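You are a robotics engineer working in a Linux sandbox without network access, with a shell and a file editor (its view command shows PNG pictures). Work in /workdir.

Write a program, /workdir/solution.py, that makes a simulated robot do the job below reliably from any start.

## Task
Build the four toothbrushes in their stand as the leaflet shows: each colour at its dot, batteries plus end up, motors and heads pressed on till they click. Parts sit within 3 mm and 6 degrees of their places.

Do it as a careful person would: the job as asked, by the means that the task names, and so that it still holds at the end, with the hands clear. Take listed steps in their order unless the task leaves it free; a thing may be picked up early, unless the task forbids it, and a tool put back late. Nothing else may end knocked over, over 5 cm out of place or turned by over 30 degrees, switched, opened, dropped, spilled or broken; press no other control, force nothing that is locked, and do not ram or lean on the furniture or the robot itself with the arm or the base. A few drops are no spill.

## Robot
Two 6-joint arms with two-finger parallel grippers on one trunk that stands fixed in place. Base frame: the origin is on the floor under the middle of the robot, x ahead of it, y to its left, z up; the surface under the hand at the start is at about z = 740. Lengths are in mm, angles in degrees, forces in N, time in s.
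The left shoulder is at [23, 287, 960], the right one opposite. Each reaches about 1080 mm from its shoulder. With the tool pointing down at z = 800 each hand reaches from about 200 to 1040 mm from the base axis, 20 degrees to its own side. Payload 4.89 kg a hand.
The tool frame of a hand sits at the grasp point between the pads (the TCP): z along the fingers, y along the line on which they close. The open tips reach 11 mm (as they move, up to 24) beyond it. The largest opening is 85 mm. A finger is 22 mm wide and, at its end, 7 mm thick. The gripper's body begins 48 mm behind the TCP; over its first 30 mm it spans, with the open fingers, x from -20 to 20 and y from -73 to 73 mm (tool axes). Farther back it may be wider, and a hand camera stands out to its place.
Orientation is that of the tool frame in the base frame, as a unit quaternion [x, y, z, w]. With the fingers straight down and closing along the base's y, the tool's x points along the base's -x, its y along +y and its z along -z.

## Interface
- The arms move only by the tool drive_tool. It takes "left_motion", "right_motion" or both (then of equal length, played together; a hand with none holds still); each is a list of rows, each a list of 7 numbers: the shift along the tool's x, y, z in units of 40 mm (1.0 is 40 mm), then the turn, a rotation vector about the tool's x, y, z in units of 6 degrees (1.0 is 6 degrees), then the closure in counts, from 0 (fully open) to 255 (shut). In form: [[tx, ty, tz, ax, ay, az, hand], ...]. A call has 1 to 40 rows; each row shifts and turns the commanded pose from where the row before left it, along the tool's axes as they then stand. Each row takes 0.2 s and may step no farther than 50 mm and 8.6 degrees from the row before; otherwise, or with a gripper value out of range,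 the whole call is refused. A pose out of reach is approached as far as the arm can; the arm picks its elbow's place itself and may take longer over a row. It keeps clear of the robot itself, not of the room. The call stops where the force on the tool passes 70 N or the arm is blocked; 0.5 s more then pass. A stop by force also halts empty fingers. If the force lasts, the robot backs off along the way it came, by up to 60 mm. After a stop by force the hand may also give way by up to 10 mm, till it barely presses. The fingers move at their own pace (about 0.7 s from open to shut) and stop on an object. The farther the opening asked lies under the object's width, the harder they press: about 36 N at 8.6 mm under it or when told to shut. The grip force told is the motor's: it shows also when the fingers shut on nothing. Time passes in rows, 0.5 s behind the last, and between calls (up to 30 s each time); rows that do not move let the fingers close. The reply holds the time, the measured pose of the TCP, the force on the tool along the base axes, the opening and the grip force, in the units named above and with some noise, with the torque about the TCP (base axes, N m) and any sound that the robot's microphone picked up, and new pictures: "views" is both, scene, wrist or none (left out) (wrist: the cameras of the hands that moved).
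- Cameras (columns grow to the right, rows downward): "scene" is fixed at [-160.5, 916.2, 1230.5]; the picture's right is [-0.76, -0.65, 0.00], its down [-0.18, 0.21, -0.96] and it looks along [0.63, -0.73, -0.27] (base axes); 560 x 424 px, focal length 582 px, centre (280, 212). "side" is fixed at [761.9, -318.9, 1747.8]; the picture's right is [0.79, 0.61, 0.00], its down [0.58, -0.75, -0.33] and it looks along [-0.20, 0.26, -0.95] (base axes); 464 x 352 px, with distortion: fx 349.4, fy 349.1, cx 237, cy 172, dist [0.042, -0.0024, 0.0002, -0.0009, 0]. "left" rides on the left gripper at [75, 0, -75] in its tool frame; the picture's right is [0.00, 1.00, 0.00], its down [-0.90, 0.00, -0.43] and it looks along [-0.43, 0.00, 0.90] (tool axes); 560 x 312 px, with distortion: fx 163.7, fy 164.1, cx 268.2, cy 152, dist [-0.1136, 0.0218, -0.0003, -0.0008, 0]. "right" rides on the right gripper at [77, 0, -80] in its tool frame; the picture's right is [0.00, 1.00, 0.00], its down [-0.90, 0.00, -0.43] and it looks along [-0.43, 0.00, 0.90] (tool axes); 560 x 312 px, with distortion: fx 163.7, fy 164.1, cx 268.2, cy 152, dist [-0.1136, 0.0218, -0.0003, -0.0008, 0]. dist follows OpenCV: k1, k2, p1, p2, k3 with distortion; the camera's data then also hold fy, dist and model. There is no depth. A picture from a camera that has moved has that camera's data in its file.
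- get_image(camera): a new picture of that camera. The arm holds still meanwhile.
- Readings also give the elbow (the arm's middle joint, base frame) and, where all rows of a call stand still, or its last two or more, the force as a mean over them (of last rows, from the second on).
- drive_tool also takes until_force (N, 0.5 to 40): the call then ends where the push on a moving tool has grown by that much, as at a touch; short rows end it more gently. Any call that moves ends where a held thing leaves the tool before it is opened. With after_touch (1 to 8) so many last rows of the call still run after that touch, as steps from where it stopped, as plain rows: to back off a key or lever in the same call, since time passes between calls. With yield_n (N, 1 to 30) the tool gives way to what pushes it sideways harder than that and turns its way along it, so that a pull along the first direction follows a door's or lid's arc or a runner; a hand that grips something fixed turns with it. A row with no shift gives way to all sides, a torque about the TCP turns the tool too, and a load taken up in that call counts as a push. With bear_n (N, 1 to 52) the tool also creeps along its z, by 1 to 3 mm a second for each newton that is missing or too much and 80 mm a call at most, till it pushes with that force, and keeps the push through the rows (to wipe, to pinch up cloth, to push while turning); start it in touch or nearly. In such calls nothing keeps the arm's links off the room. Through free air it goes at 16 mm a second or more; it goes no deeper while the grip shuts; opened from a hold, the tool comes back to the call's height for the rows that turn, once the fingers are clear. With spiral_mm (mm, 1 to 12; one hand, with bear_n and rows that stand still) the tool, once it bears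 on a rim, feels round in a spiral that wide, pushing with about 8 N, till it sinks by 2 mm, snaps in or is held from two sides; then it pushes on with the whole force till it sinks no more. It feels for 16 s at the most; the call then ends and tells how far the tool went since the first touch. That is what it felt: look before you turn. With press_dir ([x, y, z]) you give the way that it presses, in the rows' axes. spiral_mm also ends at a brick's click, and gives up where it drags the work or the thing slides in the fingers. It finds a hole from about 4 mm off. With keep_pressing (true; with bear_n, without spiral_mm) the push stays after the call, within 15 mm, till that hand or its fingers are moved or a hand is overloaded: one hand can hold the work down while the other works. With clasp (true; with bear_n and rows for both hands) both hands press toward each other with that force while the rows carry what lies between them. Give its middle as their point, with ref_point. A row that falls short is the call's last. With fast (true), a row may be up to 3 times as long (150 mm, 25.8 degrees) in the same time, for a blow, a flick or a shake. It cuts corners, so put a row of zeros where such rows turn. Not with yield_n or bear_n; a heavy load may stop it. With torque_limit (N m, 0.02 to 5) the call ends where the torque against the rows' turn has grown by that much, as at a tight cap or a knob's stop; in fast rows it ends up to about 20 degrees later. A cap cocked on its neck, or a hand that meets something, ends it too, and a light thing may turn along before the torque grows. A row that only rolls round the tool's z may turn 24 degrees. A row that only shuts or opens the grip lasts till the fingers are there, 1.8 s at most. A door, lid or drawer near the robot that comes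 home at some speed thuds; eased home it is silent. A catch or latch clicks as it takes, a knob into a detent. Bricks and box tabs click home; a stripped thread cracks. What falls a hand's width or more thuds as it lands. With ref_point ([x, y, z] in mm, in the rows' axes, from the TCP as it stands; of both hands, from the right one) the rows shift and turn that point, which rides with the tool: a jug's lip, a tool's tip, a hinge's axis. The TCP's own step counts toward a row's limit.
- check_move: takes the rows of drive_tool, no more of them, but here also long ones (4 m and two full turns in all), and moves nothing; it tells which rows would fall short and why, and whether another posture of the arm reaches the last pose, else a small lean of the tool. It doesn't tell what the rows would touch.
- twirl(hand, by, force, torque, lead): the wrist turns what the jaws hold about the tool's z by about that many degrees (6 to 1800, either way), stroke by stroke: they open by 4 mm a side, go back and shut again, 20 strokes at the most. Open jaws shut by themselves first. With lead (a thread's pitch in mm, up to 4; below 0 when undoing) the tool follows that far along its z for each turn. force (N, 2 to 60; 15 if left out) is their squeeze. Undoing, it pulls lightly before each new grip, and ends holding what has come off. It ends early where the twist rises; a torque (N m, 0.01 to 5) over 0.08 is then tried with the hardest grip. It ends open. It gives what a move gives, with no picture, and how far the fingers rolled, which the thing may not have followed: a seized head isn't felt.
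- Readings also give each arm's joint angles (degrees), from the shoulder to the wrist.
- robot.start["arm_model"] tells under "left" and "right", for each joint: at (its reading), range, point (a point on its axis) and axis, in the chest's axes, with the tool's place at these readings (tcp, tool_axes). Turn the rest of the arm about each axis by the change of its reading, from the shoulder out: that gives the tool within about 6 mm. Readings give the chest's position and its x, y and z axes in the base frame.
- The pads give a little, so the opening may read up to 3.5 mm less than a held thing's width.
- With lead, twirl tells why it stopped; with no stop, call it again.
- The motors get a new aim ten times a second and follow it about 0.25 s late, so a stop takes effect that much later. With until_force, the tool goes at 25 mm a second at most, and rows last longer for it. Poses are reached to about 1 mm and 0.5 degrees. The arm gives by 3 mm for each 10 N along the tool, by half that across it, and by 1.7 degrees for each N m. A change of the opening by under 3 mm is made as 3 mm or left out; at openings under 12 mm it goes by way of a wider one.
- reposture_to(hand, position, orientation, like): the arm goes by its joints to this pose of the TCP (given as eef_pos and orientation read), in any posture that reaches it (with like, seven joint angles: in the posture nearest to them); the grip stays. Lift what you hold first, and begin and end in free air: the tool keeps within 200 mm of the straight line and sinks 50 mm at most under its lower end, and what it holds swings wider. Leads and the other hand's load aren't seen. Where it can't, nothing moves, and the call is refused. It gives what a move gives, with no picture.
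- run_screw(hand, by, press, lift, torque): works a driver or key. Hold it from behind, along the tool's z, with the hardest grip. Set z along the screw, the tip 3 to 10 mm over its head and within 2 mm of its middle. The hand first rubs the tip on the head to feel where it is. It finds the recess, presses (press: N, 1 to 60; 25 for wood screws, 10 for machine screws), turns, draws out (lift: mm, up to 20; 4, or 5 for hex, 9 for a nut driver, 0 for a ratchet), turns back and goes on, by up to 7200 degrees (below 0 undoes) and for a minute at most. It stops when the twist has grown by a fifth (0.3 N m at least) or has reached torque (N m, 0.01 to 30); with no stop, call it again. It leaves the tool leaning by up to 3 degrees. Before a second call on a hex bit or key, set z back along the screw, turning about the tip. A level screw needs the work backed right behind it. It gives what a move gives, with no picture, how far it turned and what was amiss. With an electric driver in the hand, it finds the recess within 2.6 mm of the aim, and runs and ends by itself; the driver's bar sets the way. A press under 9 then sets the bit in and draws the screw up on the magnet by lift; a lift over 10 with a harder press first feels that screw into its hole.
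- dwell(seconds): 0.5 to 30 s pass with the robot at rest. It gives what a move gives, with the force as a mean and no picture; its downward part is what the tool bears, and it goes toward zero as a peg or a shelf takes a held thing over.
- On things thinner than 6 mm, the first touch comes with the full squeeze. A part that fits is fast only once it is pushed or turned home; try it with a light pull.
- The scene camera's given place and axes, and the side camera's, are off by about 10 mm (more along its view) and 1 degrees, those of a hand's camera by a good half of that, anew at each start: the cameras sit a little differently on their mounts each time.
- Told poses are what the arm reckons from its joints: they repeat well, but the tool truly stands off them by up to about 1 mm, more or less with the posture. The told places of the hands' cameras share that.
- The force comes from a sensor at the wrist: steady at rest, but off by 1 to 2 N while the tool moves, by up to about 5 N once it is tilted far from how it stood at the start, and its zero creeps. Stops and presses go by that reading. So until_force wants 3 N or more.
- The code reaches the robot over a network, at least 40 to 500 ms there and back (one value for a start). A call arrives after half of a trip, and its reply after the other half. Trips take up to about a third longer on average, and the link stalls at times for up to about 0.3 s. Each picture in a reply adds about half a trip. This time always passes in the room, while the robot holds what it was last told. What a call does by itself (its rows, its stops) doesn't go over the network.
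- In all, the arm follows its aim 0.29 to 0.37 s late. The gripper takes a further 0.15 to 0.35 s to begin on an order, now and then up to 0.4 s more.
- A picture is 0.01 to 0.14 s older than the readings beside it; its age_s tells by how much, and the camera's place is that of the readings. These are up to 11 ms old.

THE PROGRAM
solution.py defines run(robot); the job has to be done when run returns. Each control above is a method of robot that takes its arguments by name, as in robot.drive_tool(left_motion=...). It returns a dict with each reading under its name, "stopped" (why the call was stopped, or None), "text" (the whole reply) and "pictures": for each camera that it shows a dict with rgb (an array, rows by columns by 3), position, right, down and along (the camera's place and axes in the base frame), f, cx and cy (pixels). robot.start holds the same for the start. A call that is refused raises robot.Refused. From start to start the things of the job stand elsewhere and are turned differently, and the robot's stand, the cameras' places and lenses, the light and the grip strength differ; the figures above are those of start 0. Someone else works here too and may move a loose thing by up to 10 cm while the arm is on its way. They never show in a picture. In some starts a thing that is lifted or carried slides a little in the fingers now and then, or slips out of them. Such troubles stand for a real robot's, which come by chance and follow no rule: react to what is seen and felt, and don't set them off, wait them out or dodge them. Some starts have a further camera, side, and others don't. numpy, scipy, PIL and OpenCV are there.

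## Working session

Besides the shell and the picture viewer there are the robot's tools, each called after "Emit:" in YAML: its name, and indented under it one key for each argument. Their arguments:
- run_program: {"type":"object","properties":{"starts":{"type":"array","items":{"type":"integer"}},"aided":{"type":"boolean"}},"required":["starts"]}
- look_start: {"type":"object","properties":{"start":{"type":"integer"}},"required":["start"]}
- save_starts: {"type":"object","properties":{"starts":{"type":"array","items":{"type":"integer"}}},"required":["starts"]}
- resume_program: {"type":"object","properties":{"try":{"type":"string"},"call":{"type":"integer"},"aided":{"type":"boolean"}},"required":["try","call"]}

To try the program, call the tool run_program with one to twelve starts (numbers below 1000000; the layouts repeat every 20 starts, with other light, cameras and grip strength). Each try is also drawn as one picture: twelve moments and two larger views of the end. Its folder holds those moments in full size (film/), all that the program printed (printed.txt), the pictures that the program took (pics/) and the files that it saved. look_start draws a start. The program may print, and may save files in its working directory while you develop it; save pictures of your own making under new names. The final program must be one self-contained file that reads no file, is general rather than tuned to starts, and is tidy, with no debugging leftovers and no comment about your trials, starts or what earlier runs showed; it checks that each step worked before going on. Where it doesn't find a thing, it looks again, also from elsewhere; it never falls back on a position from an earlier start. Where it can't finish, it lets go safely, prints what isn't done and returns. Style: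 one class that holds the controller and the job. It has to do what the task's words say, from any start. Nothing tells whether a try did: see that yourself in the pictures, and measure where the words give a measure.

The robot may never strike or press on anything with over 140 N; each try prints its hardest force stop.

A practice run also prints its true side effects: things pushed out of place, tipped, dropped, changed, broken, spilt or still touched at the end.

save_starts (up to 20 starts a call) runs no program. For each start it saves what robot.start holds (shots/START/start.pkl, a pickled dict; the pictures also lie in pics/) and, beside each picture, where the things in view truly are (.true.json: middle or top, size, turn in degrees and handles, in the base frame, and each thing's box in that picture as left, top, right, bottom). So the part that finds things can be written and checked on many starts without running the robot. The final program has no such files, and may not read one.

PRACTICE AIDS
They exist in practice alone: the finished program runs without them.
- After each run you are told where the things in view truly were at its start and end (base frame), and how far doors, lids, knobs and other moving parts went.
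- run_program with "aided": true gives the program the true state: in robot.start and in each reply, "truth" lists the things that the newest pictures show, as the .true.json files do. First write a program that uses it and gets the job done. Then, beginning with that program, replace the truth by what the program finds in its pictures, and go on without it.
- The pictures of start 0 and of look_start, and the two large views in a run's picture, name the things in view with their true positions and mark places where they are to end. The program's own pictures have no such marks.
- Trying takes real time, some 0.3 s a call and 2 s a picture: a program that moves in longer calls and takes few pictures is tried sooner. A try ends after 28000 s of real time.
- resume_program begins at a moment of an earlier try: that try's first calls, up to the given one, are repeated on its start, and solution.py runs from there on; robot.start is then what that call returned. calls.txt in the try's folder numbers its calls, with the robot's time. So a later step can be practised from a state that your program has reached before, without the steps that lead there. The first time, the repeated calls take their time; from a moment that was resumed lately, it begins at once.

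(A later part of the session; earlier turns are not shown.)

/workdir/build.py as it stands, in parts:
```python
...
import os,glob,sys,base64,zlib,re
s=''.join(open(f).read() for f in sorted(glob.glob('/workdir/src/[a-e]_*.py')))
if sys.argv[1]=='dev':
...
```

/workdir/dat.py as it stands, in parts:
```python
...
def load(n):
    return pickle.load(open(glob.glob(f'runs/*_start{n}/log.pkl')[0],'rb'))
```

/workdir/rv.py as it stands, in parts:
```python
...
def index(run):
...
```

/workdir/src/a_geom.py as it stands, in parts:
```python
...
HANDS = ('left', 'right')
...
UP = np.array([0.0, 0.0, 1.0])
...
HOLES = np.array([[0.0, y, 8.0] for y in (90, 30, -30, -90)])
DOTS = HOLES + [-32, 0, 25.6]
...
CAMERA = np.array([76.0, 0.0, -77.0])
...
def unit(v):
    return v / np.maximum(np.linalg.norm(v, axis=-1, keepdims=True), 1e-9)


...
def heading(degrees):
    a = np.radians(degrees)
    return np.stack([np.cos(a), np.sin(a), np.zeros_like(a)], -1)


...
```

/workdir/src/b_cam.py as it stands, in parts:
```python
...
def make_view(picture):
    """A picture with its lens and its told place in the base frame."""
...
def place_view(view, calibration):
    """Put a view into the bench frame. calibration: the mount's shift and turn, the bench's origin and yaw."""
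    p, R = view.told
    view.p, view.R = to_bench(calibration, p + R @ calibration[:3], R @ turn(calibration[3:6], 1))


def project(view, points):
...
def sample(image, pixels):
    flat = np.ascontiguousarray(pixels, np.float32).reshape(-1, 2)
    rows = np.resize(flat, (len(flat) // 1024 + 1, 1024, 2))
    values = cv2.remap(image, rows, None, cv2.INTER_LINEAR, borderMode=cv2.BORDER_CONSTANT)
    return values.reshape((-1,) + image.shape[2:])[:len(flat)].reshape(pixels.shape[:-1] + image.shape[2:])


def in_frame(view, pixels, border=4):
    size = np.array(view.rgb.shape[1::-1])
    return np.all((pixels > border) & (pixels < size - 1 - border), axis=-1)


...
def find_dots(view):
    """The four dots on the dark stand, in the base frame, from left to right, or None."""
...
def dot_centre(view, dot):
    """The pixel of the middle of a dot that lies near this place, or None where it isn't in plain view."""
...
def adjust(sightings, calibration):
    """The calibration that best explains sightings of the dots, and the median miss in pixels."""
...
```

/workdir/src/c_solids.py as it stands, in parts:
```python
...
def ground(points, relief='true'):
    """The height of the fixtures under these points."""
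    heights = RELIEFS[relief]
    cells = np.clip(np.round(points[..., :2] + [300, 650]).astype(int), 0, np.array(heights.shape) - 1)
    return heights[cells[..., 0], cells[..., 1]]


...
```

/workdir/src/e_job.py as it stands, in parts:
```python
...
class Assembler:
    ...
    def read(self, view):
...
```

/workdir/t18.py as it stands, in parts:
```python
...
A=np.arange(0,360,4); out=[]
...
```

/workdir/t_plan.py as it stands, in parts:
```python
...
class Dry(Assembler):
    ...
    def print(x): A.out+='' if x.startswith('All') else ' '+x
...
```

Emit:
run_program:
  starts: [600,601,602,603,604,605,606,607,608,609,610,611]

```text
start 600: the program ran to its end; ended at 1279 s after 624 calls; force stops 0; side effects: none; picture: runs/022_start600/film.png
truly, at the start (base frame, mm): toothbrush barrel middle [793.0, 332.0, 777.0], turned -97.0 degrees; toothbrush battery middle [597.0, 168.0, 777.0], turned 175.0 degrees; toothbrush barrel middle [744.0, 321.0, 789.0], turned -111.0 degrees; toothbrush battery middle [495.0, -2.0, 777.0], turned -163.0 degrees; toothbrush barrel middle [753.0, 249.0, 789.0], turned 158.0 degrees; toothbrush battery middle [664.0, 373.0, 765.0], turned 137.0 degrees; toothbrush barrel middle [811.0, 64.0, 752.0], turned 89.0 degrees; toothbrush battery middle [491.0, 66.0, 777.0], turned 94.0 degrees; red banded motor middle [744.0, -225.0, 766.0], turned -5.0 degrees; brush head middle [559.0, -305.0, 790.0], turned -90.0 degrees; yellow banded motor middle [651.0, -392.0, 752.0], turned 90.0 degrees; brush head middle [559.0, -155.0, 790.0], turned -90.0 degrees; green banded motor middle [754.0, -160.0, 764.0], turned 113.0 degrees; brush head middle [559.0, -255.0, 790.0], turned -90.0 degrees; blue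 banded motor middle [629.0, -241.0, 764.0], turned -8.0 degrees; brush head middle [559.0, -205.0, 790.0], turned -90.0 degrees
truly, at the end (base frame, mm): toothbrush barrel middle [670.0, 100.0, 797.0], turned -97.0 degrees; toothbrush battery middle [670.0, 99.0, 799.0], turned -171.0 degrees; toothbrush barrel middle [670.0, 39.0, 797.0], turned -111.0 degrees; toothbrush barrel middle [669.0, -21.0, 797.0], turned 154.0 degrees; toothbrush barrel middle [669.0, -81.0, 797.0], turned 149.0 degrees; toothbrush battery middle [670.0, -81.0, 799.0], turned 69.0 degrees; red banded motor middle [670.0, 100.0, 864.0], turned -90.0 degrees; brush head middle [668.0, 100.0, 918.0], turned -90.0 degrees; yellow banded motor middle [670.0, 39.0, 864.0], turned -90.0 degrees; brush head middle [668.0, 39.0, 918.0], turned -90.0 degrees; green banded motor middle [669.0, -21.0, 864.0], turned -91.0 degrees; brush head middle [667.0, -21.0, 918.0], turned -90.0 degrees; blue banded motor middle [669.0, -81.0, 864.0], turned -89.0 degrees; brush head middle [668.0, -80.0, 918.0], turned -90.0 degrees
All four toothbrushes are built.

start 601: the program ran to its end; ended at 1489 s after 656 calls; force stops 0; side effects: none; picture: runs/022_start601/film.png
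truly, at the start (base frame, mm): toothbrush barrel middle [836.0, 135.0, 777.0], turned 167.0 degrees; toothbrush battery middle [574.0, 305.0, 777.0], turned 121.0 degrees; toothbrush barrel middle [866.0, 328.0, 752.0], turned 88.0 degrees; toothbrush battery middle [533.0, 179.0, 777.0], turned 91.0 degrees; toothbrush barrel middle [783.0, 216.0, 789.0], turned 164.0 degrees; toothbrush battery middle [478.0, 90.0, 747.0], turned -88.0 degrees; toothbrush barrel middle [677.0, 338.0, 789.0], turned 82.0 degrees; toothbrush battery middle [538.0, 367.0, 777.0], turned -161.0 degrees; red banded motor middle [695.0, -117.0, 764.0], turned -6.0 degrees; brush head middle [609.0, -205.0, 790.0], turned -90.0 degrees; yellow banded motor middle [743.0, -248.0, 760.0], turned -146.0 degrees; brush head middle [609.0, -55.0, 790.0], turned -90.0 degrees; green banded motor middle [653.0, -46.0, 764.0], turned 117.0 degrees; brush head middle [609.0, -155.0, 790.0], turned -90.0 degrees; blue banded motor middle [843.0, -151.0, 753.0], turned 75.0 degrees; brush head middle [609.0, -105.0, 790.0], turned -90.0 degrees
truly, at the end (base frame, mm): toothbrush barrel middle [719.0, 200.0, 797.0], turned -179.0 degrees; toothbrush battery middle [718.0, 199.0, 799.0], turned 115.0 degrees; toothbrush barrel middle [718.0, 139.0, 797.0], turned -79.0 degrees; toothbrush battery middle [720.0, 80.0, 799.0], turned 102.0 degrees; toothbrush barrel middle [720.0, 79.0, 797.0], turned 164.0 degrees; toothbrush battery middle [720.0, 21.0, 799.0], turned -28.0 degrees; toothbrush barrel middle [720.0, 20.0, 797.0], turned 79.0 degrees; toothbrush battery middle [719.0, 140.0, 799.0], turned -169.0 degrees; red banded motor middle [719.0, 200.0, 864.0], turned -91.0 degrees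; brush head middle [717.0, 200.0, 918.0], turned -90.0 degrees; yellow banded motor middle [718.0, 139.0, 864.0], turned -89.0 degrees; brush head middle [717.0, 139.0, 918.0], turned -90.0 degrees; green banded motor middle [720.0, 79.0, 864.0], turned -91.0 degrees; brush head middle [718.0, 79.0, 918.0], turned -90.0 degrees; blue banded motor middle [720.0, 20.0, 864.0], turned -89.0 degrees; brush head middle [718.0, 20.0, 918.0], turned -90.0 degrees
All four toothbrushes are built.

start 602: the program ran to its end; ended at 1406 s after 676 calls; force stops 0; side effects: none; picture: runs/022_start602/film.png
truly, at the start (base frame, mm): toothbrush barrel middle [747.0, 245.0, 789.0], turned -178.0 degrees; toothbrush battery middle [443.0, 5.0, 747.0], turned -89.0 degrees; toothbrush barrel middle [796.0, 176.0, 777.0], turned -52.0 degrees; toothbrush battery middle [501.0, 241.0, 777.0], turned -122.0 degrees; toothbrush barrel middle [827.0, -104.0, 752.0], turned 88.0 degrees; toothbrush battery middle [608.0, 186.0, 777.0], turned -105.0 degrees; toothbrush barrel middle [737.0, 50.0, 789.0], turned -109.0 degrees; toothbrush battery middle [500.0, -85.0, 777.0], turned -124.0 degrees; red banded motor middle [731.0, -272.0, 766.0], turned -14.0 degrees; brush head middle [559.0, -355.0, 790.0], turned -90.0 degrees; yellow banded motor middle [734.0, -444.0, 752.0], turned 100.0 degrees; brush head middle [559.0, -205.0, 790.0], turned -90.0 degrees; green banded motor middle [605.0, -228.0, 764.0], turned 87.0 degrees; brush head middle [559.0, -305.0, 790.0], turned -90.0 degrees; blue banded motor middle [644.0, -330.0, 764.0], turned 90.0 degrees; brush head middle [559.0, -255.0, 790.0], turned -90.0 degrees
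truly, at the end (base frame, mm): toothbrush barrel middle [670.0, 50.0, 797.0], turned -178.0 degrees; toothbrush battery middle [669.0, 50.0, 799.0], turned 118.0 degrees; toothbrush barrel middle [669.0, -10.0, 797.0], turned -36.0 degrees; toothbrush battery middle [670.0, -10.0, 799.0], turned -114.0 degrees; toothbrush barrel middle [669.0, -69.0, 797.0], turned 128.0 degrees; toothbrush battery middle [668.0, -69.0, 799.0], turned -90.0 degrees; toothbrush barrel middle [669.0, -130.0, 797.0], turned -139.0 degrees; toothbrush battery middle [668.0, -130.0, 799.0], turned -153.0 degrees; red banded motor middle [670.0, 50.0, 864.0], turned -93.0 degrees; brush head middle [668.0, 50.0, 918.0], turned -90.0 degrees; yellow banded motor middle [669.0, -10.0, 864.0], turned -89.0 degrees; brush head middle [668.0, -10.0, 918.0], turned -91.0 degrees; green banded motor middle [669.0, -69.0, 864.0], turned -91.0 degrees; brush head middle [667.0, -69.0, 918.0], turned -91.0 degrees; blue banded motor middle [669.0, -130.0, 864.0], turned -89.0 degrees; brush head middle [667.0, -130.0, 918.0], turned -90.0 degrees
Setback: the blue motor has moved.
Setback: the blue motor is not where it was.
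All four toothbrushes are built.

start 603: the program ran to its end; ended at 1338 s after 679 calls; force stops 0; side effects: none; picture: runs/022_start603/film.png
truly, at the start (base frame, mm): toothbrush barrel middle [858.0, 101.0, 755.0], turned 86.0 degrees; toothbrush battery middle [559.0, 434.0, 765.0], turned 68.0 degrees; toothbrush barrel middle [693.0, 218.0, 789.0], turned 129.0 degrees; toothbrush battery middle [703.0, 455.0, 765.0], turned 156.0 degrees; toothbrush barrel middle [843.0, -43.0, 777.0], turned -21.0 degrees; toothbrush battery middle [594.0, -61.0, 777.0], turned 29.0 degrees; toothbrush barrel middle [845.0, 35.0, 777.0], turned 46.0 degrees; toothbrush battery middle [489.0, -76.0, 747.0], turned 87.0 degrees; red banded motor middle [650.0, -171.0, 764.0], turned -178.0 degrees; brush head middle [609.0, -255.0, 790.0], turned -90.0 degrees; yellow banded motor middle [809.0, -241.0, 764.0], turned 91.0 degrees; brush head middle [609.0, -105.0, 790.0], turned -90.0 degrees; green banded motor middle [649.0, -119.0, 764.0], turned -47.0 degrees; brush head middle [609.0, -205.0, 790.0], turned -90.0 degrees; blue banded motor middle [746.0, -205.0, 794.0], turned -90.0 degrees; brush head middle [609.0, -155.0, 790.0], turned -90.0 degrees
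truly, at the end (base frame, mm): toothbrush barrel middle [720.0, 150.0, 797.0], turned 47.0 degrees; toothbrush battery middle [720.0, 30.0, 799.0], turned 65.0 degrees; toothbrush barrel middle [719.0, 90.0, 797.0], turned 131.0 degrees; toothbrush battery middle [719.0, -29.0, 799.0], turned 135.0 degrees; toothbrush barrel middle [719.0, 30.0, 797.0], turned -37.0 degrees; toothbrush battery middle [720.0, 90.0, 799.0], turned 66.0 degrees; toothbrush barrel middle [719.0, -30.0, 797.0], turned 61.0 degrees; toothbrush battery middle [720.0, 150.0, 799.0], turned -116.0 degrees; red banded motor middle [720.0, 150.0, 864.0], turned -90.0 degrees; brush head middle [718.0, 150.0, 918.0], turned -90.0 degrees; yellow banded motor middle [719.0, 90.0, 864.0], turned -91.0 degrees; brush head middle [718.0, 90.0, 918.0], turned -90.0 degrees; green banded motor middle [719.0, 30.0, 864.0], turned -89.0 degrees; brush head middle [718.0, 30.0, 918.0], turned -91.0 degrees; blue banded motor middle [719.0, -30.0, 864.0], turned -91.0 degrees; brush head middle [718.0, -30.0, 918.0], turned -91.0 degrees
Setback: the battery has slipped.
All four toothbrushes are built.

start 604: the program ran to its end; ended at 1312 s after 629 calls; force stops 0; side effects: none; picture: runs/022_start604/film.png
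truly, at the start (base frame, mm): toothbrush barrel middle [749.0, -97.0, 789.0], turned -176.0 degrees; toothbrush battery middle [787.0, 363.0, 765.0], turned 62.0 degrees; toothbrush barrel middle [637.0, 225.0, 789.0], turned -177.0 degrees; toothbrush battery middle [480.0, -30.0, 777.0], turned -89.0 degrees; toothbrush barrel middle [732.0, 233.0, 789.0], turned 32.0 degrees; toothbrush battery middle [539.0, -108.0, 777.0], turned -63.0 degrees; toothbrush barrel middle [744.0, 174.0, 789.0], turned -2.0 degrees; toothbrush battery middle [499.0, 20.0, 777.0], turned 149.0 degrees; red banded motor middle [736.0, -206.0, 764.0], turned 1.0 degrees; brush head middle [559.0, -305.0, 790.0], turned -90.0 degrees; yellow banded motor middle [631.0, -427.0, 752.0], turned -139.0 degrees; brush head middle [559.0, -155.0, 790.0], turned -90.0 degrees; green banded motor middle [658.0, -164.0, 764.0], turned -179.0 degrees; brush head middle [559.0, -255.0, 790.0], turned -90.0 degrees; blue banded motor middle [787.0, -235.0, 757.0], turned 20.0 degrees; brush head middle [559.0, -205.0, 790.0], turned -90.0 degrees
truly, at the end (base frame, mm): toothbrush barrel middle [670.0, 100.0, 797.0], turned 170.0 degrees; toothbrush battery middle [669.0, -20.0, 799.0], turned 73.0 degrees; toothbrush barrel middle [669.0, 40.0, 797.0], turned -177.0 degrees; toothbrush battery middle [669.0, -80.0, 799.0], turned -116.0 degrees; toothbrush barrel middle [670.0, -20.0, 797.0], turned 47.0 degrees; toothbrush battery middle [669.0, 100.0, 799.0], turned -21.0 degrees; toothbrush barrel middle [669.0, -79.0, 797.0], turned 12.0 degrees; toothbrush battery middle [669.0, 40.0, 799.0], turned -173.0 degrees; red banded motor middle [670.0, 100.0, 864.0], turned -90.0 degrees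; brush head middle [668.0, 100.0, 918.0], turned -90.0 degrees; yellow banded motor middle [669.0, 40.0, 864.0], turned -88.0 degrees; brush head middle [668.0, 40.0, 918.0], turned -91.0 degrees; green banded motor middle [670.0, -20.0, 864.0], turned -92.0 degrees; brush head middle [668.0, -20.0, 918.0], turned -91.0 degrees; blue banded motor middle [669.0, -79.0, 864.0], turned -90.0 degrees; brush head middle [667.0, -79.0, 918.0], turned -91.0 degrees
All four toothbrushes are built.

start 605: the program ran to its end; ended at 1298 s after 650 calls; force stops 0; side effects: none; picture: runs/022_start605/film.png
truly, at the start (base frame, mm): toothbrush barrel middle [638.0, 283.0, 789.0], turned 143.0 degrees; toothbrush battery middle [494.0, 435.0, 777.0], turned 69.0 degrees; toothbrush barrel middle [816.0, 399.0, 752.0], turned 83.0 degrees; toothbrush battery middle [487.0, 163.0, 777.0], turned -113.0 degrees; toothbrush barrel middle [785.0, 45.0, 778.0], turned 68.0 degrees; toothbrush battery middle [496.0, 243.0, 777.0], turned -29.0 degrees; toothbrush barrel middle [824.0, 185.0, 752.0], turned 92.0 degrees; toothbrush battery middle [480.0, -24.0, 777.0], turned -51.0 degrees; red banded motor middle [783.0, -64.0, 759.0], turned 66.0 degrees; brush head middle [559.0, -205.0, 790.0], turned -90.0 degrees; yellow banded motor middle [799.0, -203.0, 753.0], turned 118.0 degrees; brush head middle [559.0, -55.0, 790.0], turned -90.0 degrees; green banded motor middle [696.0, -55.0, 794.0], turned -90.0 degrees; brush head middle [559.0, -155.0, 790.0], turned -90.0 degrees; blue banded motor middle [696.0, -155.0, 794.0], turned -90.0 degrees; brush head middle [559.0, -105.0, 790.0], turned -90.0 degrees
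truly, at the end (base frame, mm): toothbrush barrel middle [669.0, 200.0, 797.0], turned 143.0 degrees; toothbrush battery middle [669.0, 20.0, 799.0], turned 41.0 degrees; toothbrush barrel middle [669.0, 140.0, 797.0], turned -156.0 degrees; toothbrush battery middle [670.0, 79.0, 799.0], turned -99.0 degrees; toothbrush barrel middle [670.0, 79.0, 797.0], turned 82.0 degrees; toothbrush battery middle [669.0, 140.0, 799.0], turned -25.0 degrees; toothbrush barrel middle [670.0, 20.0, 797.0], turned 68.0 degrees; toothbrush battery middle [670.0, 200.0, 799.0], turned -29.0 degrees; red banded motor middle [669.0, 200.0, 864.0], turned -89.0 degrees; brush head middle [668.0, 200.0, 918.0], turned -90.0 degrees; yellow banded motor middle [669.0, 140.0, 864.0], turned -90.0 degrees; brush head middle [667.0, 140.0, 918.0], turned -91.0 degrees; green banded motor middle [670.0, 79.0, 864.0], turned -87.0 degrees; brush head middle [668.0, 79.0, 918.0], turned -90.0 degrees; blue banded motor middle [670.0, 20.0, 864.0], turned -89.0 degrees; brush head middle [668.0, 20.0, 918.0], turned -91.0 degrees
Setback: the barrel has slipped.
Setback: the battery has slipped.
All four toothbrushes are built.

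start 606: the program ran to its end; ended at 1159 s after 578 calls; force stops 0; side effects: none; picture: runs/022_start606/film.png
truly, at the start (base frame, mm): toothbrush barrel middle [704.0, 3.0, 789.0], turned 162.0 degrees; toothbrush battery middle [480.0, 321.0, 765.0], turned 167.0 degrees; toothbrush barrel middle [734.0, 213.0, 777.0], turned 115.0 degrees; toothbrush battery middle [485.0, 82.0, 777.0], turned 127.0 degrees; toothbrush barrel middle [698.0, 152.0, 789.0], turned 167.0 degrees; toothbrush battery middle [457.0, -159.0, 777.0], turned 148.0 degrees; toothbrush barrel middle [704.0, 53.0, 789.0], turned 25.0 degrees; toothbrush battery middle [479.0, 356.0, 765.0], turned 167.0 degrees; red banded motor middle [707.0, -239.0, 764.0], turned 113.0 degrees; brush head middle [509.0, -355.0, 790.0], turned -90.0 degrees; yellow banded motor middle [739.0, -361.0, 753.0], turned -13.0 degrees; brush head middle [509.0, -205.0, 790.0], turned -90.0 degrees; green banded motor middle [646.0, -205.0, 794.0], turned -90.0 degrees; brush head middle [509.0, -305.0, 790.0], turned -90.0 degrees; blue banded motor middle [714.0, -322.0, 764.0], turned 159.0 degrees; brush head middle [509.0, -255.0, 790.0], turned -90.0 degrees
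truly, at the end (base frame, mm): toothbrush barrel middle [620.0, 50.0, 797.0], turned 117.0 degrees; toothbrush barrel middle [620.0, -10.0, 797.0], turned 98.0 degrees; toothbrush battery middle [620.0, -10.0, 799.0], turned 147.0 degrees; toothbrush barrel middle [620.0, -70.0, 797.0], turned -178.0 degrees; toothbrush battery middle [620.0, 50.0, 799.0], turned -173.0 degrees; toothbrush barrel middle [620.0, -130.0, 797.0], turned 39.0 degrees; toothbrush battery middle [620.0, -130.0, 799.0], turned 159.0 degrees; red banded motor middle [620.0, 50.0, 864.0], turned -89.0 degrees; brush head middle [618.0, 50.0, 918.0], turned -90.0 degrees; yellow banded motor middle [620.0, -10.0, 864.0], turned -90.0 degrees; brush head middle [618.0, -10.0, 918.0], turned -90.0 degrees; green banded motor middle [620.0, -70.0, 864.0], turned -90.0 degrees; brush head middle [618.0, -70.0, 918.0], turned -91.0 degrees; blue banded motor middle [620.0, -130.0, 864.0], turned -91.0 degrees; brush head middle [618.0, -130.0, 918.0], turned -91.0 degrees
All four toothbrushes are built.

start 607: the program ran to its end; ended at 1335 s after 656 calls; force stops 0; side effects: none; picture: runs/022_start607/film.png
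truly, at the start (base frame, mm): toothbrush barrel middle [707.0, 279.0, 789.0], turned -18.0 degrees; toothbrush battery middle [729.0, 408.0, 765.0], turned 93.0 degrees; toothbrush barrel middle [836.0, 227.0, 777.0], turned 26.0 degrees; toothbrush battery middle [522.0, 171.0, 777.0], turned 139.0 degrees; toothbrush barrel middle [798.0, 163.0, 789.0], turned -115.0 degrees; toothbrush battery middle [668.0, 216.0, 777.0], turned 93.0 degrees; toothbrush barrel middle [868.0, 288.0, 752.0], turned 92.0 degrees; toothbrush battery middle [608.0, -42.0, 777.0], turned -3.0 degrees; red banded motor middle [699.0, -207.0, 764.0], turned -38.0 degrees; brush head middle [609.0, -305.0, 790.0], turned -90.0 degrees; yellow banded motor middle [764.0, -389.0, 752.0], turned 178.0 degrees; brush head middle [609.0, -155.0, 790.0], turned -90.0 degrees; green banded motor middle [850.0, -159.0, 752.0], turned 6.0 degrees; brush head middle [609.0, -255.0, 790.0], turned -90.0 degrees; blue banded motor middle [672.0, -269.0, 764.0], turned -121.0 degrees; brush head middle [609.0, -205.0, 790.0], turned -90.0 degrees
truly, at the end (base frame, mm): toothbrush barrel middle [720.0, 99.0, 797.0], turned -14.0 degrees; toothbrush battery middle [720.0, -80.0, 799.0], turned 87.0 degrees; toothbrush barrel middle [720.0, 39.0, 797.0], turned 32.0 degrees; toothbrush battery middle [719.0, -20.0, 799.0], turned 163.0 degrees; toothbrush barrel middle [720.0, -20.0, 797.0], turned -100.0 degrees; toothbrush battery middle [720.0, 39.0, 799.0], turned 102.0 degrees; toothbrush barrel middle [720.0, -80.0, 797.0], turned 23.0 degrees; toothbrush battery middle [720.0, 99.0, 799.0], turned 31.0 degrees; red banded motor middle [720.0, 99.0, 864.0], turned -91.0 degrees; brush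 head middle [718.0, 99.0, 918.0], turned -91.0 degrees; yellow banded motor middle [720.0, 39.0, 864.0], turned -91.0 degrees; brush head middle [718.0, 39.0, 918.0], turned -90.0 degrees; green banded motor middle [720.0, -20.0, 864.0], turned -90.0 degrees; brush head middle [718.0, -20.0, 918.0], turned -91.0 degrees; blue banded motor middle [720.0, -80.0, 864.0], turned -91.0 degrees; brush head middle [718.0, -80.0, 918.0], turned -89.0 degrees
All four toothbrushes are built.

start 608: the program ran to its end; ended at 1646 s after 718 calls; force stops 0; side effects: none; picture: runs/022_start608/film.png
truly, at the start (base frame, mm): toothbrush barrel middle [688.0, -64.0, 789.0], turned 78.0 degrees; toothbrush battery middle [392.0, 170.0, 747.0], turned 90.0 degrees; toothbrush barrel middle [586.0, 148.0, 789.0], turned -12.0 degrees; toothbrush battery middle [454.0, 131.0, 777.0], turned 173.0 degrees; toothbrush barrel middle [586.0, 216.0, 789.0], turned 40.0 degrees; toothbrush battery middle [608.0, 373.0, 765.0], turned -27.0 degrees; toothbrush barrel middle [765.0, 95.0, 752.0], turned 86.0 degrees; toothbrush battery middle [447.0, -73.0, 777.0], turned -11.0 degrees; red banded motor middle [553.0, -270.0, 764.0], turned 171.0 degrees; brush head middle [509.0, -355.0, 790.0], turned -90.0 degrees; yellow banded motor middle [632.0, -441.0, 752.0], turned -104.0 degrees; brush head middle [509.0, -205.0, 790.0], turned -90.0 degrees; green banded motor middle [694.0, -221.0, 764.0], turned 123.0 degrees; brush head middle [509.0, -305.0, 790.0], turned -90.0 degrees; blue banded motor middle [595.0, -332.0, 764.0], turned -121.0 degrees; brush head middle [509.0, -255.0, 790.0], turned -90.0 degrees
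truly, at the end (base frame, mm): toothbrush barrel middle [620.0, 50.0, 797.0], turned 63.0 degrees; toothbrush battery middle [619.0, 50.0, 799.0], turned -74.0 degrees; toothbrush barrel middle [620.0, -10.0, 797.0], turned 1.0 degrees; toothbrush battery middle [619.0, -10.0, 799.0], turned -174.0 degrees; toothbrush barrel middle [620.0, -70.0, 797.0], turned 56.0 degrees; toothbrush battery middle [620.0, -70.0, 799.0], turned -48.0 degrees; toothbrush barrel middle [620.0, -129.0, 797.0], turned 98.0 degrees; toothbrush battery middle [620.0, -130.0, 799.0], turned -37.0 degrees; red banded motor middle [620.0, 50.0, 864.0], turned -91.0 degrees; brush head middle [618.0, 50.0, 918.0], turned -90.0 degrees; yellow banded motor middle [620.0, -10.0, 864.0], turned -92.0 degrees; brush head middle [618.0, -10.0, 918.0], turned -91.0 degrees; green banded motor middle [620.0, -70.0, 864.0], turned -91.0 degrees; brush head middle [618.0, -70.0, 918.0], turned -92.0 degrees; blue banded motor middle [620.0, -129.0, 864.0], turned -90.0 degrees; brush head middle [618.0, -129.0, 918.0], turned -90.0 degrees
All four toothbrushes are built.

start 609: the program ran to its end; ended at 1216 s after 614 calls; force stops 0; side effects: none; picture: runs/022_start609/film.png
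truly, at the start (base frame, mm): toothbrush barrel middle [704.0, 159.0, 789.0], turned 7.0 degrees; toothbrush battery middle [624.0, 363.0, 765.0], turned 171.0 degrees; toothbrush barrel middle [693.0, 226.0, 789.0], turned -41.0 degrees; toothbrush battery middle [541.0, 214.0, 777.0], turned -54.0 degrees; toothbrush barrel middle [745.0, 154.0, 777.0], turned -104.0 degrees; toothbrush battery middle [554.0, 326.0, 765.0], turned -174.0 degrees; toothbrush barrel middle [734.0, -88.0, 777.0], turned -7.0 degrees; toothbrush battery middle [444.0, -64.0, 777.0], turned -73.0 degrees; red banded motor middle [742.0, -251.0, 753.0], turned 61.0 degrees; brush head middle [509.0, -355.0, 790.0], turned -90.0 degrees; yellow banded motor middle [697.0, -409.0, 753.0], turned -157.0 degrees; brush head middle [509.0, -205.0, 790.0], turned -90.0 degrees; green banded motor middle [646.0, -205.0, 794.0], turned -90.0 degrees; brush head middle [509.0, -305.0, 790.0], turned -90.0 degrees; blue banded motor middle [612.0, -298.0, 764.0], turned -16.0 degrees; brush head middle [509.0, -255.0, 790.0], turned -90.0 degrees
truly, at the end (base frame, mm): toothbrush barrel middle [619.0, 51.0, 797.0], turned 19.0 degrees; toothbrush battery middle [620.0, -69.0, 799.0], turned 156.0 degrees; toothbrush barrel middle [620.0, -9.0, 797.0], turned -38.0 degrees; toothbrush battery middle [619.0, -9.0, 799.0], turned -43.0 degrees; toothbrush barrel middle [620.0, -69.0, 797.0], turned -89.0 degrees; toothbrush battery middle [619.0, 51.0, 799.0], turned -167.0 degrees; toothbrush barrel middle [620.0, -129.0, 797.0], turned -23.0 degrees; toothbrush battery middle [620.0, -129.0, 799.0], turned -101.0 degrees; red banded motor middle [619.0, 51.0, 864.0], turned -91.0 degrees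; brush head middle [617.0, 51.0, 918.0], turned -89.0 degrees; yellow banded motor middle [620.0, -9.0, 864.0], turned -90.0 degrees; brush head middle [618.0, -9.0, 918.0], turned -90.0 degrees; green banded motor middle [620.0, -69.0, 864.0], turned -88.0 degrees; brush head middle [618.0, -69.0, 918.0], turned -89.0 degrees; blue banded motor middle [620.0, -129.0, 864.0], turned -90.0 degrees; brush head middle [618.0, -129.0, 918.0], turned -90.0 degrees
All four toothbrushes are built.

start 610: the program ran to its end; ended at 1406 s after 586 calls; force stops 0; side effects: none; picture: runs/022_start610/film.png
truly, at the start (base frame, mm): toothbrush barrel middle [789.0, 28.0, 777.0], turned 162.0 degrees; toothbrush battery middle [563.0, 80.0, 777.0], turned -133.0 degrees; toothbrush barrel middle [763.0, 121.0, 789.0], turned -23.0 degrees; toothbrush battery middle [590.0, 146.0, 777.0], turned 107.0 degrees; toothbrush barrel middle [752.0, 186.0, 789.0], turned 9.0 degrees; toothbrush battery middle [476.0, 63.0, 777.0], turned 52.0 degrees; toothbrush barrel middle [647.0, 132.0, 789.0], turned 150.0 degrees; toothbrush battery middle [574.0, -55.0, 777.0], turned 177.0 degrees; red banded motor middle [738.0, -238.0, 764.0], turned 56.0 degrees; brush head middle [559.0, -355.0, 790.0], turned -90.0 degrees; yellow banded motor middle [726.0, -408.0, 752.0], turned -180.0 degrees; brush head middle [559.0, -205.0, 790.0], turned -90.0 degrees; green banded motor middle [696.0, -205.0, 794.0], turned -90.0 degrees; brush head middle [559.0, -305.0, 790.0], turned -90.0 degrees; blue banded motor middle [667.0, -274.0, 764.0], turned 83.0 degrees; brush head middle [559.0, -255.0, 790.0], turned -90.0 degrees
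truly, at the end (base frame, mm): toothbrush barrel middle [669.0, 50.0, 797.0], turned 132.0 degrees; toothbrush battery middle [669.0, -9.0, 799.0], turned -121.0 degrees; toothbrush barrel middle [670.0, -9.0, 797.0], turned -11.0 degrees; toothbrush battery middle [669.0, -129.0, 799.0], turned 90.0 degrees; toothbrush barrel middle [670.0, -69.0, 797.0], turned 24.0 degrees; toothbrush battery middle [670.0, -69.0, 799.0], turned 32.0 degrees; toothbrush barrel middle [669.0, -129.0, 797.0], turned 166.0 degrees; toothbrush battery middle [669.0, 50.0, 799.0], turned -144.0 degrees; red banded motor middle [669.0, 50.0, 864.0], turned -91.0 degrees; brush head middle [668.0, 50.0, 918.0], turned -90.0 degrees; yellow banded motor middle [670.0, -9.0, 864.0], turned -92.0 degrees; brush head middle [668.0, -9.0, 918.0], turned -90.0 degrees; green banded motor middle [670.0, -69.0, 864.0], turned -88.0 degrees; brush head middle [668.0, -69.0, 918.0], turned -91.0 degrees; blue banded motor middle [669.0, -129.0, 864.0], turned -91.0 degrees; brush head middle [668.0, -129.0, 918.0], turned -90.0 degrees
Setback: the blue motor is not where it was.
All four toothbrushes are built.

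start 611: the program ran to its end; ended at 1224 s after 625 calls; force stops 0; side effects: none; picture: runs/022_start611/film.png
truly, at the start (base frame, mm): toothbrush barrel middle [802.0, 160.0, 789.0], turned 18.0 degrees; toothbrush battery middle [609.0, -3.0, 777.0], turned -47.0 degrees; toothbrush barrel middle [689.0, 201.0, 789.0], turned 155.0 degrees; toothbrush battery middle [529.0, 358.0, 777.0], turned 125.0 degrees; toothbrush barrel middle [806.0, -93.0, 789.0], turned 4.0 degrees; toothbrush battery middle [696.0, 384.0, 765.0], turned 122.0 degrees; toothbrush barrel middle [809.0, 342.0, 789.0], turned 25.0 degrees; toothbrush battery middle [599.0, 102.0, 777.0], turned 7.0 degrees; red banded motor middle [805.0, -183.0, 764.0], turned 116.0 degrees; brush head middle [609.0, -305.0, 790.0], turned -90.0 degrees; yellow banded motor middle [778.0, -285.0, 764.0], turned 11.0 degrees; brush head middle [609.0, -155.0, 790.0], turned -90.0 degrees; green banded motor middle [804.0, -144.0, 764.0], turned 114.0 degrees; brush head middle [609.0, -255.0, 790.0], turned -90.0 degrees; blue banded motor middle [921.0, -217.0, 752.0], turned 2.0 degrees; brush head middle [609.0, -205.0, 790.0], turned -90.0 degrees
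truly, at the end (base frame, mm): toothbrush barrel middle [718.0, 99.0, 797.0], turned 34.0 degrees; toothbrush battery middle [719.0, 99.0, 799.0], turned -14.0 degrees; toothbrush barrel middle [719.0, 40.0, 797.0], turned 172.0 degrees; toothbrush battery middle [719.0, -80.0, 799.0], turned 114.0 degrees; toothbrush barrel middle [719.0, -21.0, 797.0], turned -11.0 degrees; toothbrush battery middle [720.0, -21.0, 799.0], turned 107.0 degrees; toothbrush barrel middle [719.0, -80.0, 797.0], turned 26.0 degrees; toothbrush battery middle [720.0, 40.0, 799.0], turned 23.0 degrees; red banded motor middle [718.0, 99.0, 864.0], turned -92.0 degrees; brush head middle [717.0, 99.0, 918.0], turned -91.0 degrees; yellow banded motor middle [719.0, 40.0, 864.0], turned -90.0 degrees; brush head middle [718.0, 40.0, 918.0], turned -91.0 degrees; green banded motor middle [719.0, -21.0, 864.0], turned -90.0 degrees; brush head middle [717.0, -21.0, 918.0], turned -90.0 degrees; blue banded motor middle [719.0, -80.0, 864.0], turned -91.0 degrees; brush head middle [717.0, -80.0, 918.0], turned -90.0 degrees
All four toothbrushes are built.
```

```bash
cd /workdir && md5sum solution.py bak/final_022.py; ls runs/022_start600 runs/022_start600/film; ls runs/022_start600/pics | wc -l; ls runs/022_start600/pics | sed -n '1,6p;60,66p'; sed -n '1,3p;200,206p' runs/022_start600/calls.txt | cut -c1-200; cat sheet.py
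```

```text
c3801d527e216680703862c65ef8f361  solution.py
c3801d527e216680703862c65ef8f361  bak/final_022.py
runs/022_start600:
calls.txt
film
film.png
pics
printed.txt
solution.py

runs/022_start600/film:
00_0s.png
01_41s.png
02_83s.png
03_155s.png
04_228s.png
05_322s.png
06_403s.png
07_555s.png
08_774s.png
09_957s.png
10_1126s.png
11_1279s.png
278
000_left.json
000_left.png
000_right.json
000_right.png
000_scene.json
000_scene.png
067_right.png
069_right.json
069_right.png
072_right.json
072_right.png
074_right.json
074_right.png
1 3.4 s drive_tool
2 5.1 s drive_tool
3 5.2 s get_image
200 441.4 s drive_tool
201 443.8 s drive_tool
202 443.9 s get_image
203 448.0 s drive_tool
204 448.1 s get_image
205 450.2 s drive_tool
206 450.3 s get_image
import sys, cv2, numpy as np
def sheet(files, out, cols=2, scale=1.0, labels=None):
    ims=[cv2.imread(f) if isinstance(f,str) else f for f in files]
    ims=[cv2.resize(i,None,fx=scale,fy=scale,interpolation=cv2.INTER_CUBIC) for i in ims]
    h=max(i.shape[0] for i in ims); w=max(i.shape[1] for i in ims)
    rows=(len(ims)+cols-1)//cols
    S=np.zeros((rows*h,cols*w,3),np.uint8)
    for k,i in enumerate(ims):
        r,c=divmod(k,cols); S[r*h:r*h+i.shape[0],c*w:c*w+i.shape[1]]=i
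        lab=labels[k] if labels else (files[k][-22:] if isinstance(files[k],str) else str(k))
        cv2.putText(S,lab,(c*w+3,r*h+14),cv2.FONT_HERSHEY_SIMPLEX,0.45,(0,255,255),1)
    cv2.imwrite(out,S)
if __name__=='__main__':
    sheet(sys.argv[4:],sys.argv[1],int(sys.argv[2]),float(sys.argv[3]))
```

View /workdir/runs/022_start600/film.png

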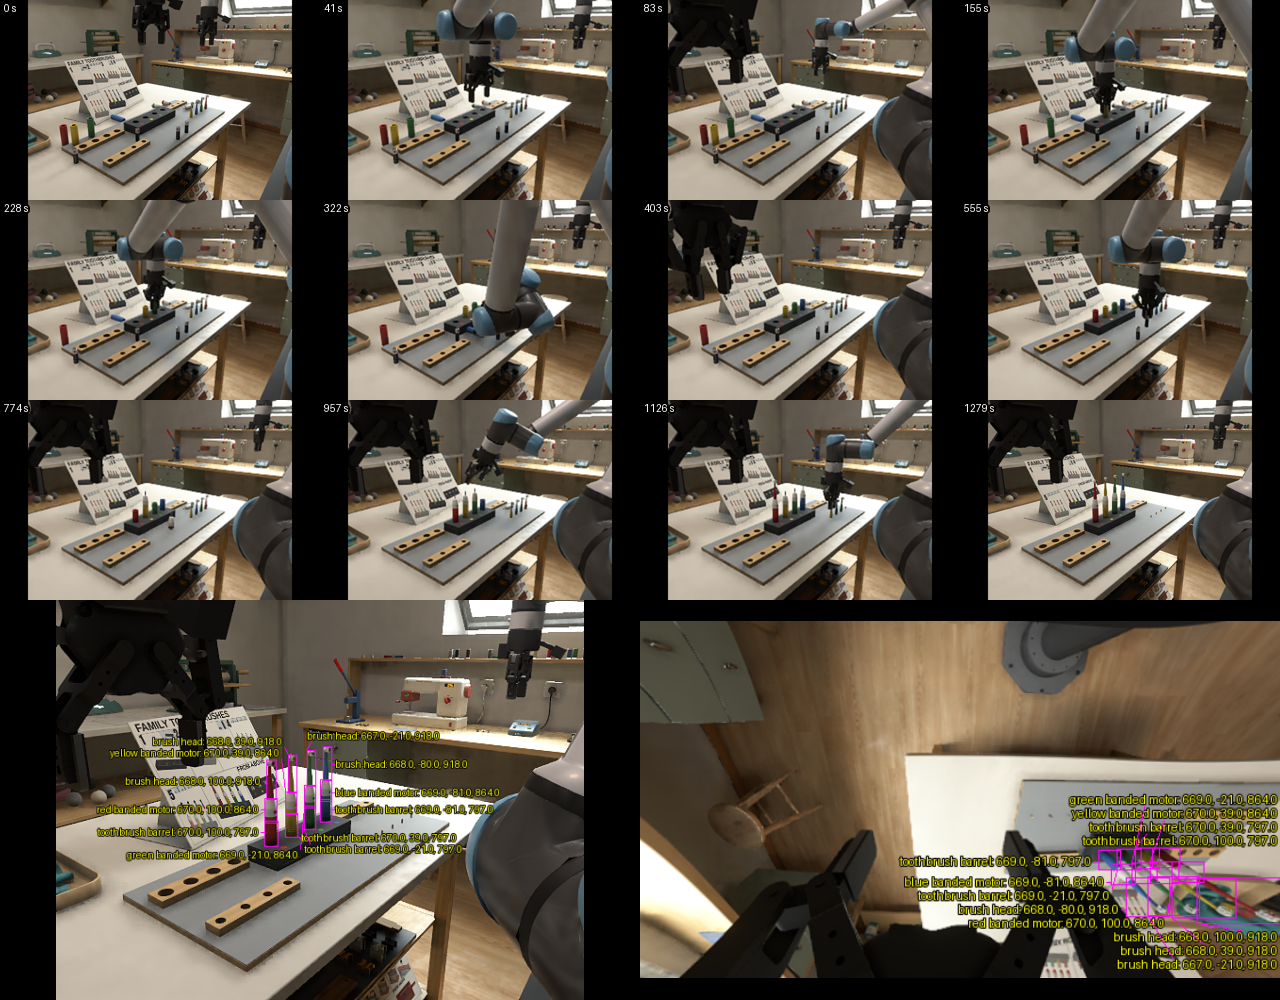

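```bash
cd /workdir && python3 -c "
import json;print(json.load(open('runs/022_start600/pics/069_right.json')))" | cut -c1-500
cat > t27.py <<'EOF'
# check final-build runs from their own pictures: battery ends in the barrels, finished brushes.  t27.py out run start:x:y ...
import glob,sys,json
exec(''.join(open(f).read() for f in sorted(glob.glob('/workdir/src/[a-e]_*.py'))))
rows=[]
for arg in sys.argv[3:]:
    n,x,y=map(int,arg.split(':')); V=[]
    for f in sorted(glob.glob(f'runs/{sys.argv[2]}_start{n}/pics/*.json')):
        if '/000_' in f: continue
        d=json.load(open(f)); d['rgb']=cv2.imread(f[:-5]+'.png'); v=make_view(d); v.hand='left' if 'left' in f else 'right'; V.append(v)
    dots=DOTS+[x,y-90,752]
    for h in HANDS:
        W=[v for v in V[:32] if v.hand==h]; S=[]
        for v in W[:9]:
            D=find_dots(v)
            if D is not None: S+=[(v,k,p) for k,p in enumerate(dot_centre(v,q) for q in D) if p is not None]
        cal=adjust(S,np.r_[np.zeros(6),x,y-90,752,0])[0]
        for v in V:
            if v.hand==h: place_view(v,cal)
    tiles=[]
    for hole in HOLES:
        top=np.r_[hole[:2],83]; best=(-9e9,None)
        for v in V[int(.3*len(V)):int(.8*len(V))]:
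            e=unit(v.p-top)[2]; dist=np.linalg.norm(v.p-top); u=project(v,top)
            if e<.7 or dist>260 or not in_frame(v,u,20): continue
            ring=sample(v.rgb,project(v,top+9.7*heading(np.arange(0,360,30)))).astype(float)
            far=unit((top-v.p)*[1,1,0]); c=sample(v.rgb,project(v,top-11*UP+3.5*far+1.5*heading(np.arange(0,360,60)))).astype(float)
            sat=(np.ptp(ring,axis=1)/(ring.max(1)+1))
            s=c.min(1).mean()/(ring.max(1).mean()+1)*(np.sort(sat)[1]>.3)*e**2*(150/dist)**.7
            if s>best[0]: best=(s,v)
        v=best[1]; r=int(20*v.focal[0]/((top-v.p)@v.R[:,2]))+1
        tiles.append(cv2.resize(cv2.getRectSubPix(v.rgb,(2*r,2*r),tuple(map(float,project(v,top)))),(100,100),interpolation=cv2.INTER_CUBIC))
    im=cv2.imread(sorted(glob.glob(f'runs/{sys.argv[2]}_start{n}/film/*.png'))[-1]); sc=make_view(dict(json.load(open(f'runs/{sys.argv[2]}_start{n}/pics/000_scene.json')),rgb=im))
    u=project(sc,np.array([x,y-90,852.]))*im.shape[1]/560; r=int(65*im.shape[1]/560)
    tiles.append(cv2.resize(cv2.getRectSubPix(im,(2*r,2*r),tuple(map(float,u))),(200,200),interpolation=cv2.INTER_CUBIC))
    t=np.hstack([np.vstack([np.hstack(tiles[:2]),np.hstack(tiles[2:4])]),tiles[4]]); cv2.putText(t,str(n),(203,14),0,.5,(0,255,255),1); rows.append(t)
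rows+=[np.zeros_like(rows[0])]*(-len(rows)%3)
cv2.imwrite(sys.argv[1],np.vstack([np.hstack(rows[k:k+3]) for k in range(0,len(rows),3)]))
EOF
python3 t27.py v/t27.png 022 600:670:100 601:719:200 602:670:50 603:720:150 604:670:100 605:670:200 606:620:50 607:720:100 608:620:50 609:620:50 610:670:50 611:719:100
```

```text
{'position': [726.3, -30.9, 978.6], 'right': [0.0079, 1.0, -0.0016], 'down': [0.9026, -0.0064, 0.4305], 'along': [0.4305, -0.0048, -0.9026], 'f': 163.7, 'cx': 268.2, 'cy': 152.0, 'fy': 164.1, 'dist': [-0.1136, 0.0218, -0.0003, -0.0008, 0], 'model': 'radial', 'age_s': 0.038}
```

View /workdir/v/t27.png

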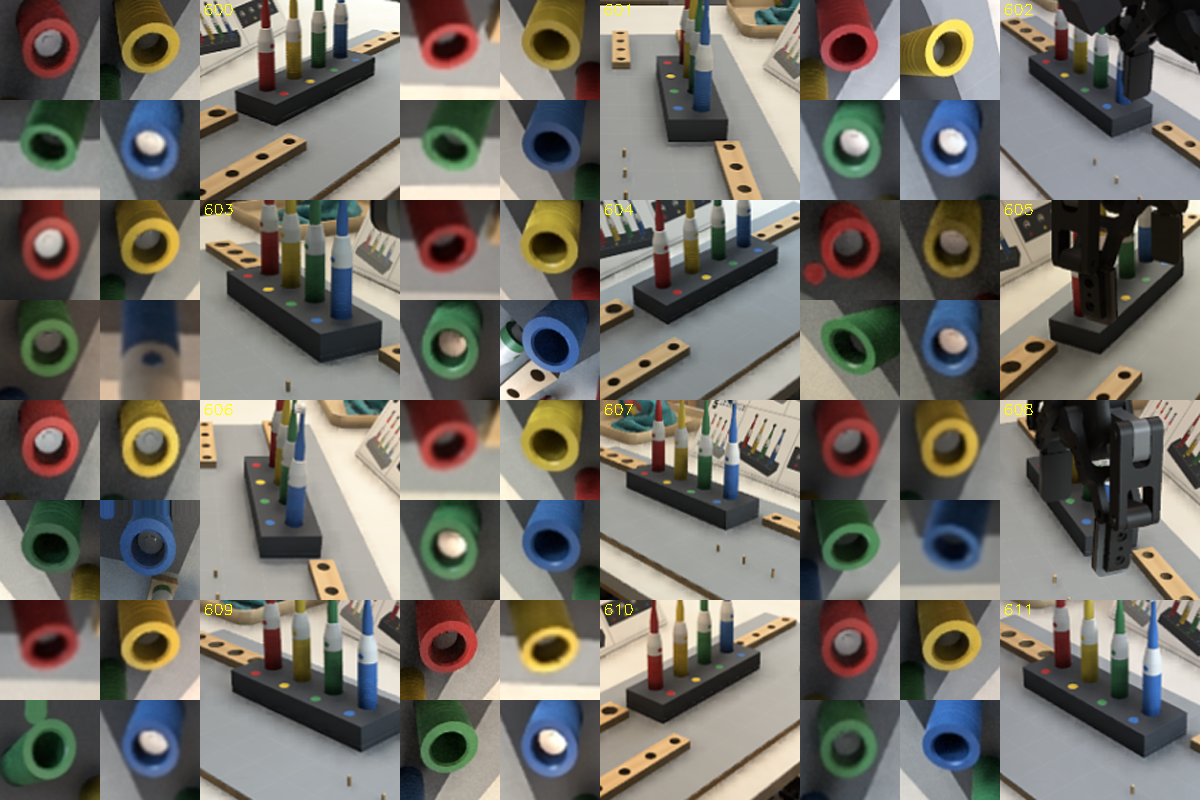

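```bash
cd /workdir && python3 - <<'EOF'
s=open('t27.py').read()
a=s.index("    tiles=[]")
s=s[:a]+'''    for k in map(int,sel):
        top=np.r_[HOLES[k][:2],83]; C=[]
        for i,v in enumerate(V):
            e=unit(v.p-top)[2]; dist=np.linalg.norm(v.p-top); u=project(v,top)
            if e<.66 or dist>300 or not in_frame(v,u,12) or i<.3*len(V): continue
            ring=sample(v.rgb,project(v,top+9.7*heading(np.arange(0,360,30)))).astype(float)
            if np.sort(np.ptp(ring,axis=1)/(ring.max(1)+1))[0]>.33 and np.std(ring.max(1))<.25*ring.max(1).mean(): C.append((i,e,v))
        C=sorted(C[-7:],key=lambda c:-c[1])[:4]; T=[]
        for i,e,v in C:
            r=int(14*v.focal[0]/((top-v.p)@v.R[:,2]))+1
            c=cv2.resize(cv2.getRectSubPix(v.rgb,(2*r,2*r),tuple(map(float,project(v,top)))),(96,96),interpolation=cv2.INTER_CUBIC)
            c=(255*np.clip(c/np.percentile(c[20:76,20:76],90),0,1)**.6).astype(np.uint8); cv2.putText(c,f'{np.degrees(np.arcsin(e)):.0f}',(70,92),0,.4,(255,0,255),1); T.append(c)
        t=np.hstack(T+[np.zeros((96,96,3),np.uint8)]*(4-len(T))+[np.zeros((96,10,3),np.uint8)]); cv2.putText(t,str(n),(2,12),0,.45,(255,0,255),1); rows.append(t)
rows+=[np.zeros_like(rows[0])]*(-len(rows)%3)
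cv2.imwrite(sys.argv[1],np.vstack([np.hstack(rows[k:k+3]) for k in range(0,len(rows),3)]))
'''
s=s.replace("n,x,y=map(int,arg.split(':')); V=[]","*a,sel=arg.split(':'); n,x,y=map(int,a); V=[]")
open('t28.py','w').write(s)
EOF
python3 t28.py v/t28.png 022 600:670:100:12 601:719:200:123 602:670:50:0 603:720:150:3 604:670:100:13 605:670:200:2 606:620:50:2 607:720:100:13 608:620:50:23 609:620:50:02 610:670:50:2 611:719:100:3
```

```text
(no output)
```

View /workdir/v/t28.png

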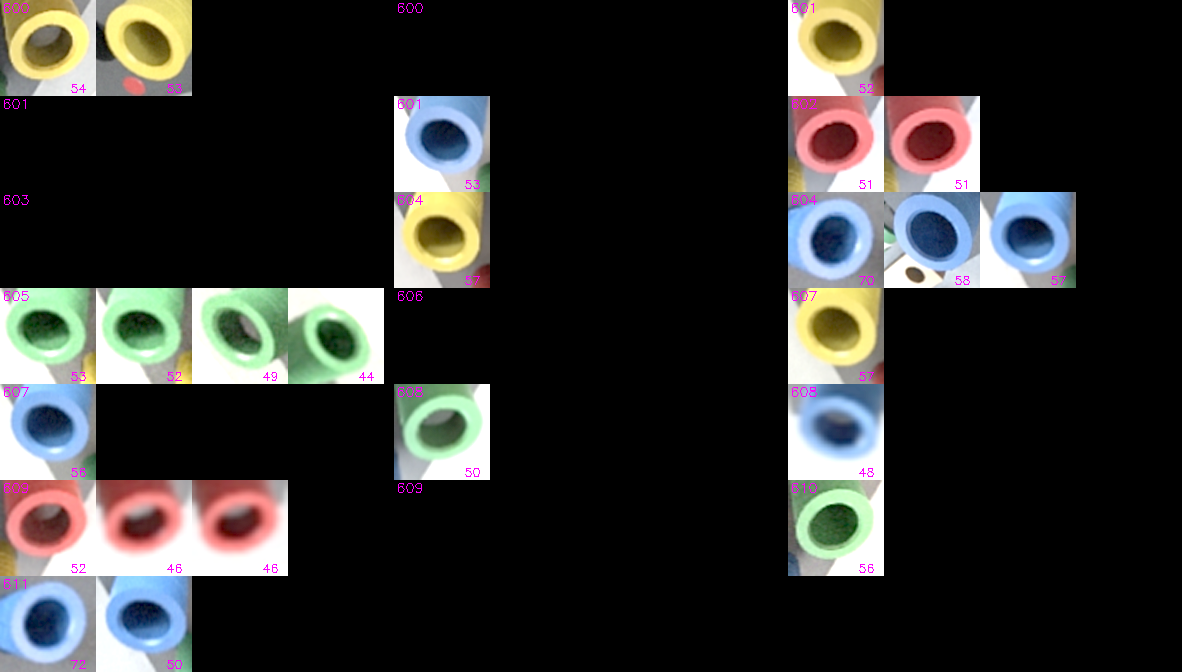

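```bash
cd /workdir && python3 - <<'EOF'
s=open('t27.py').read()
a=s.index("    tiles=[]")
s=s[:a]+'''    T=[]
    for i,v in enumerate(V):
        Rc=np.array([[0,1,0],[-.9,0,-.43],[-.43,0,.9]]).T; A=v.R@Rc.T; tcp=v.p-A@CAMERA
        if i<30 or A[2,2]>-.9 or not 84<tcp[2]<118: continue
        foot=np.r_[tcp[:2],0]; foot[2]=ground(foot[None].astype(float))[0]
        if abs(tcp[2]-foot[2]-105)>9 or tcp[0]>-50 and abs(tcp[1])<130: continue
        col=sample(v.rgb,project(v,foot+np.outer([8,16,24,38,44],UP)+6*unit((v.p-foot)*[1,1,0]))).astype(float)
        if np.ptp(col,axis=1).max()>45 and (np.ptp(col,axis=1)/(col.max(1)+1)).max()>.45: continue
        c=cv2.resize(cv2.getRectSubPix(v.rgb,(40,56),tuple(map(float,project(v,foot+30*UP)))),(80,112),interpolation=cv2.INTER_CUBIC); cv2.putText(c,str(i),(52,108),0,.35,(255,0,255),1); T.append(c)
    t=np.hstack(T[:7]+[np.zeros((112,80,3),np.uint8)]*max(7-len(T),0)); cv2.putText(t,str(n),(2,12),0,.45,(255,0,255),1); rows.append(t)
rows+=[np.zeros_like(rows[0])]*(-len(rows)%2)
cv2.imwrite(sys.argv[1],np.vstack([np.hstack(rows[k:k+2]) for k in range(0,len(rows),2)]))
'''
open('t29.py','w').write(s)
EOF
python3 t29.py v/t29.png 022 600:670:100 601:719:200 602:670:50 603:720:150 604:670:100 605:670:200 606:620:50 607:720:100 608:620:50 609:620:50 610:670:50 611:719:100
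```

```text
(no output)
```

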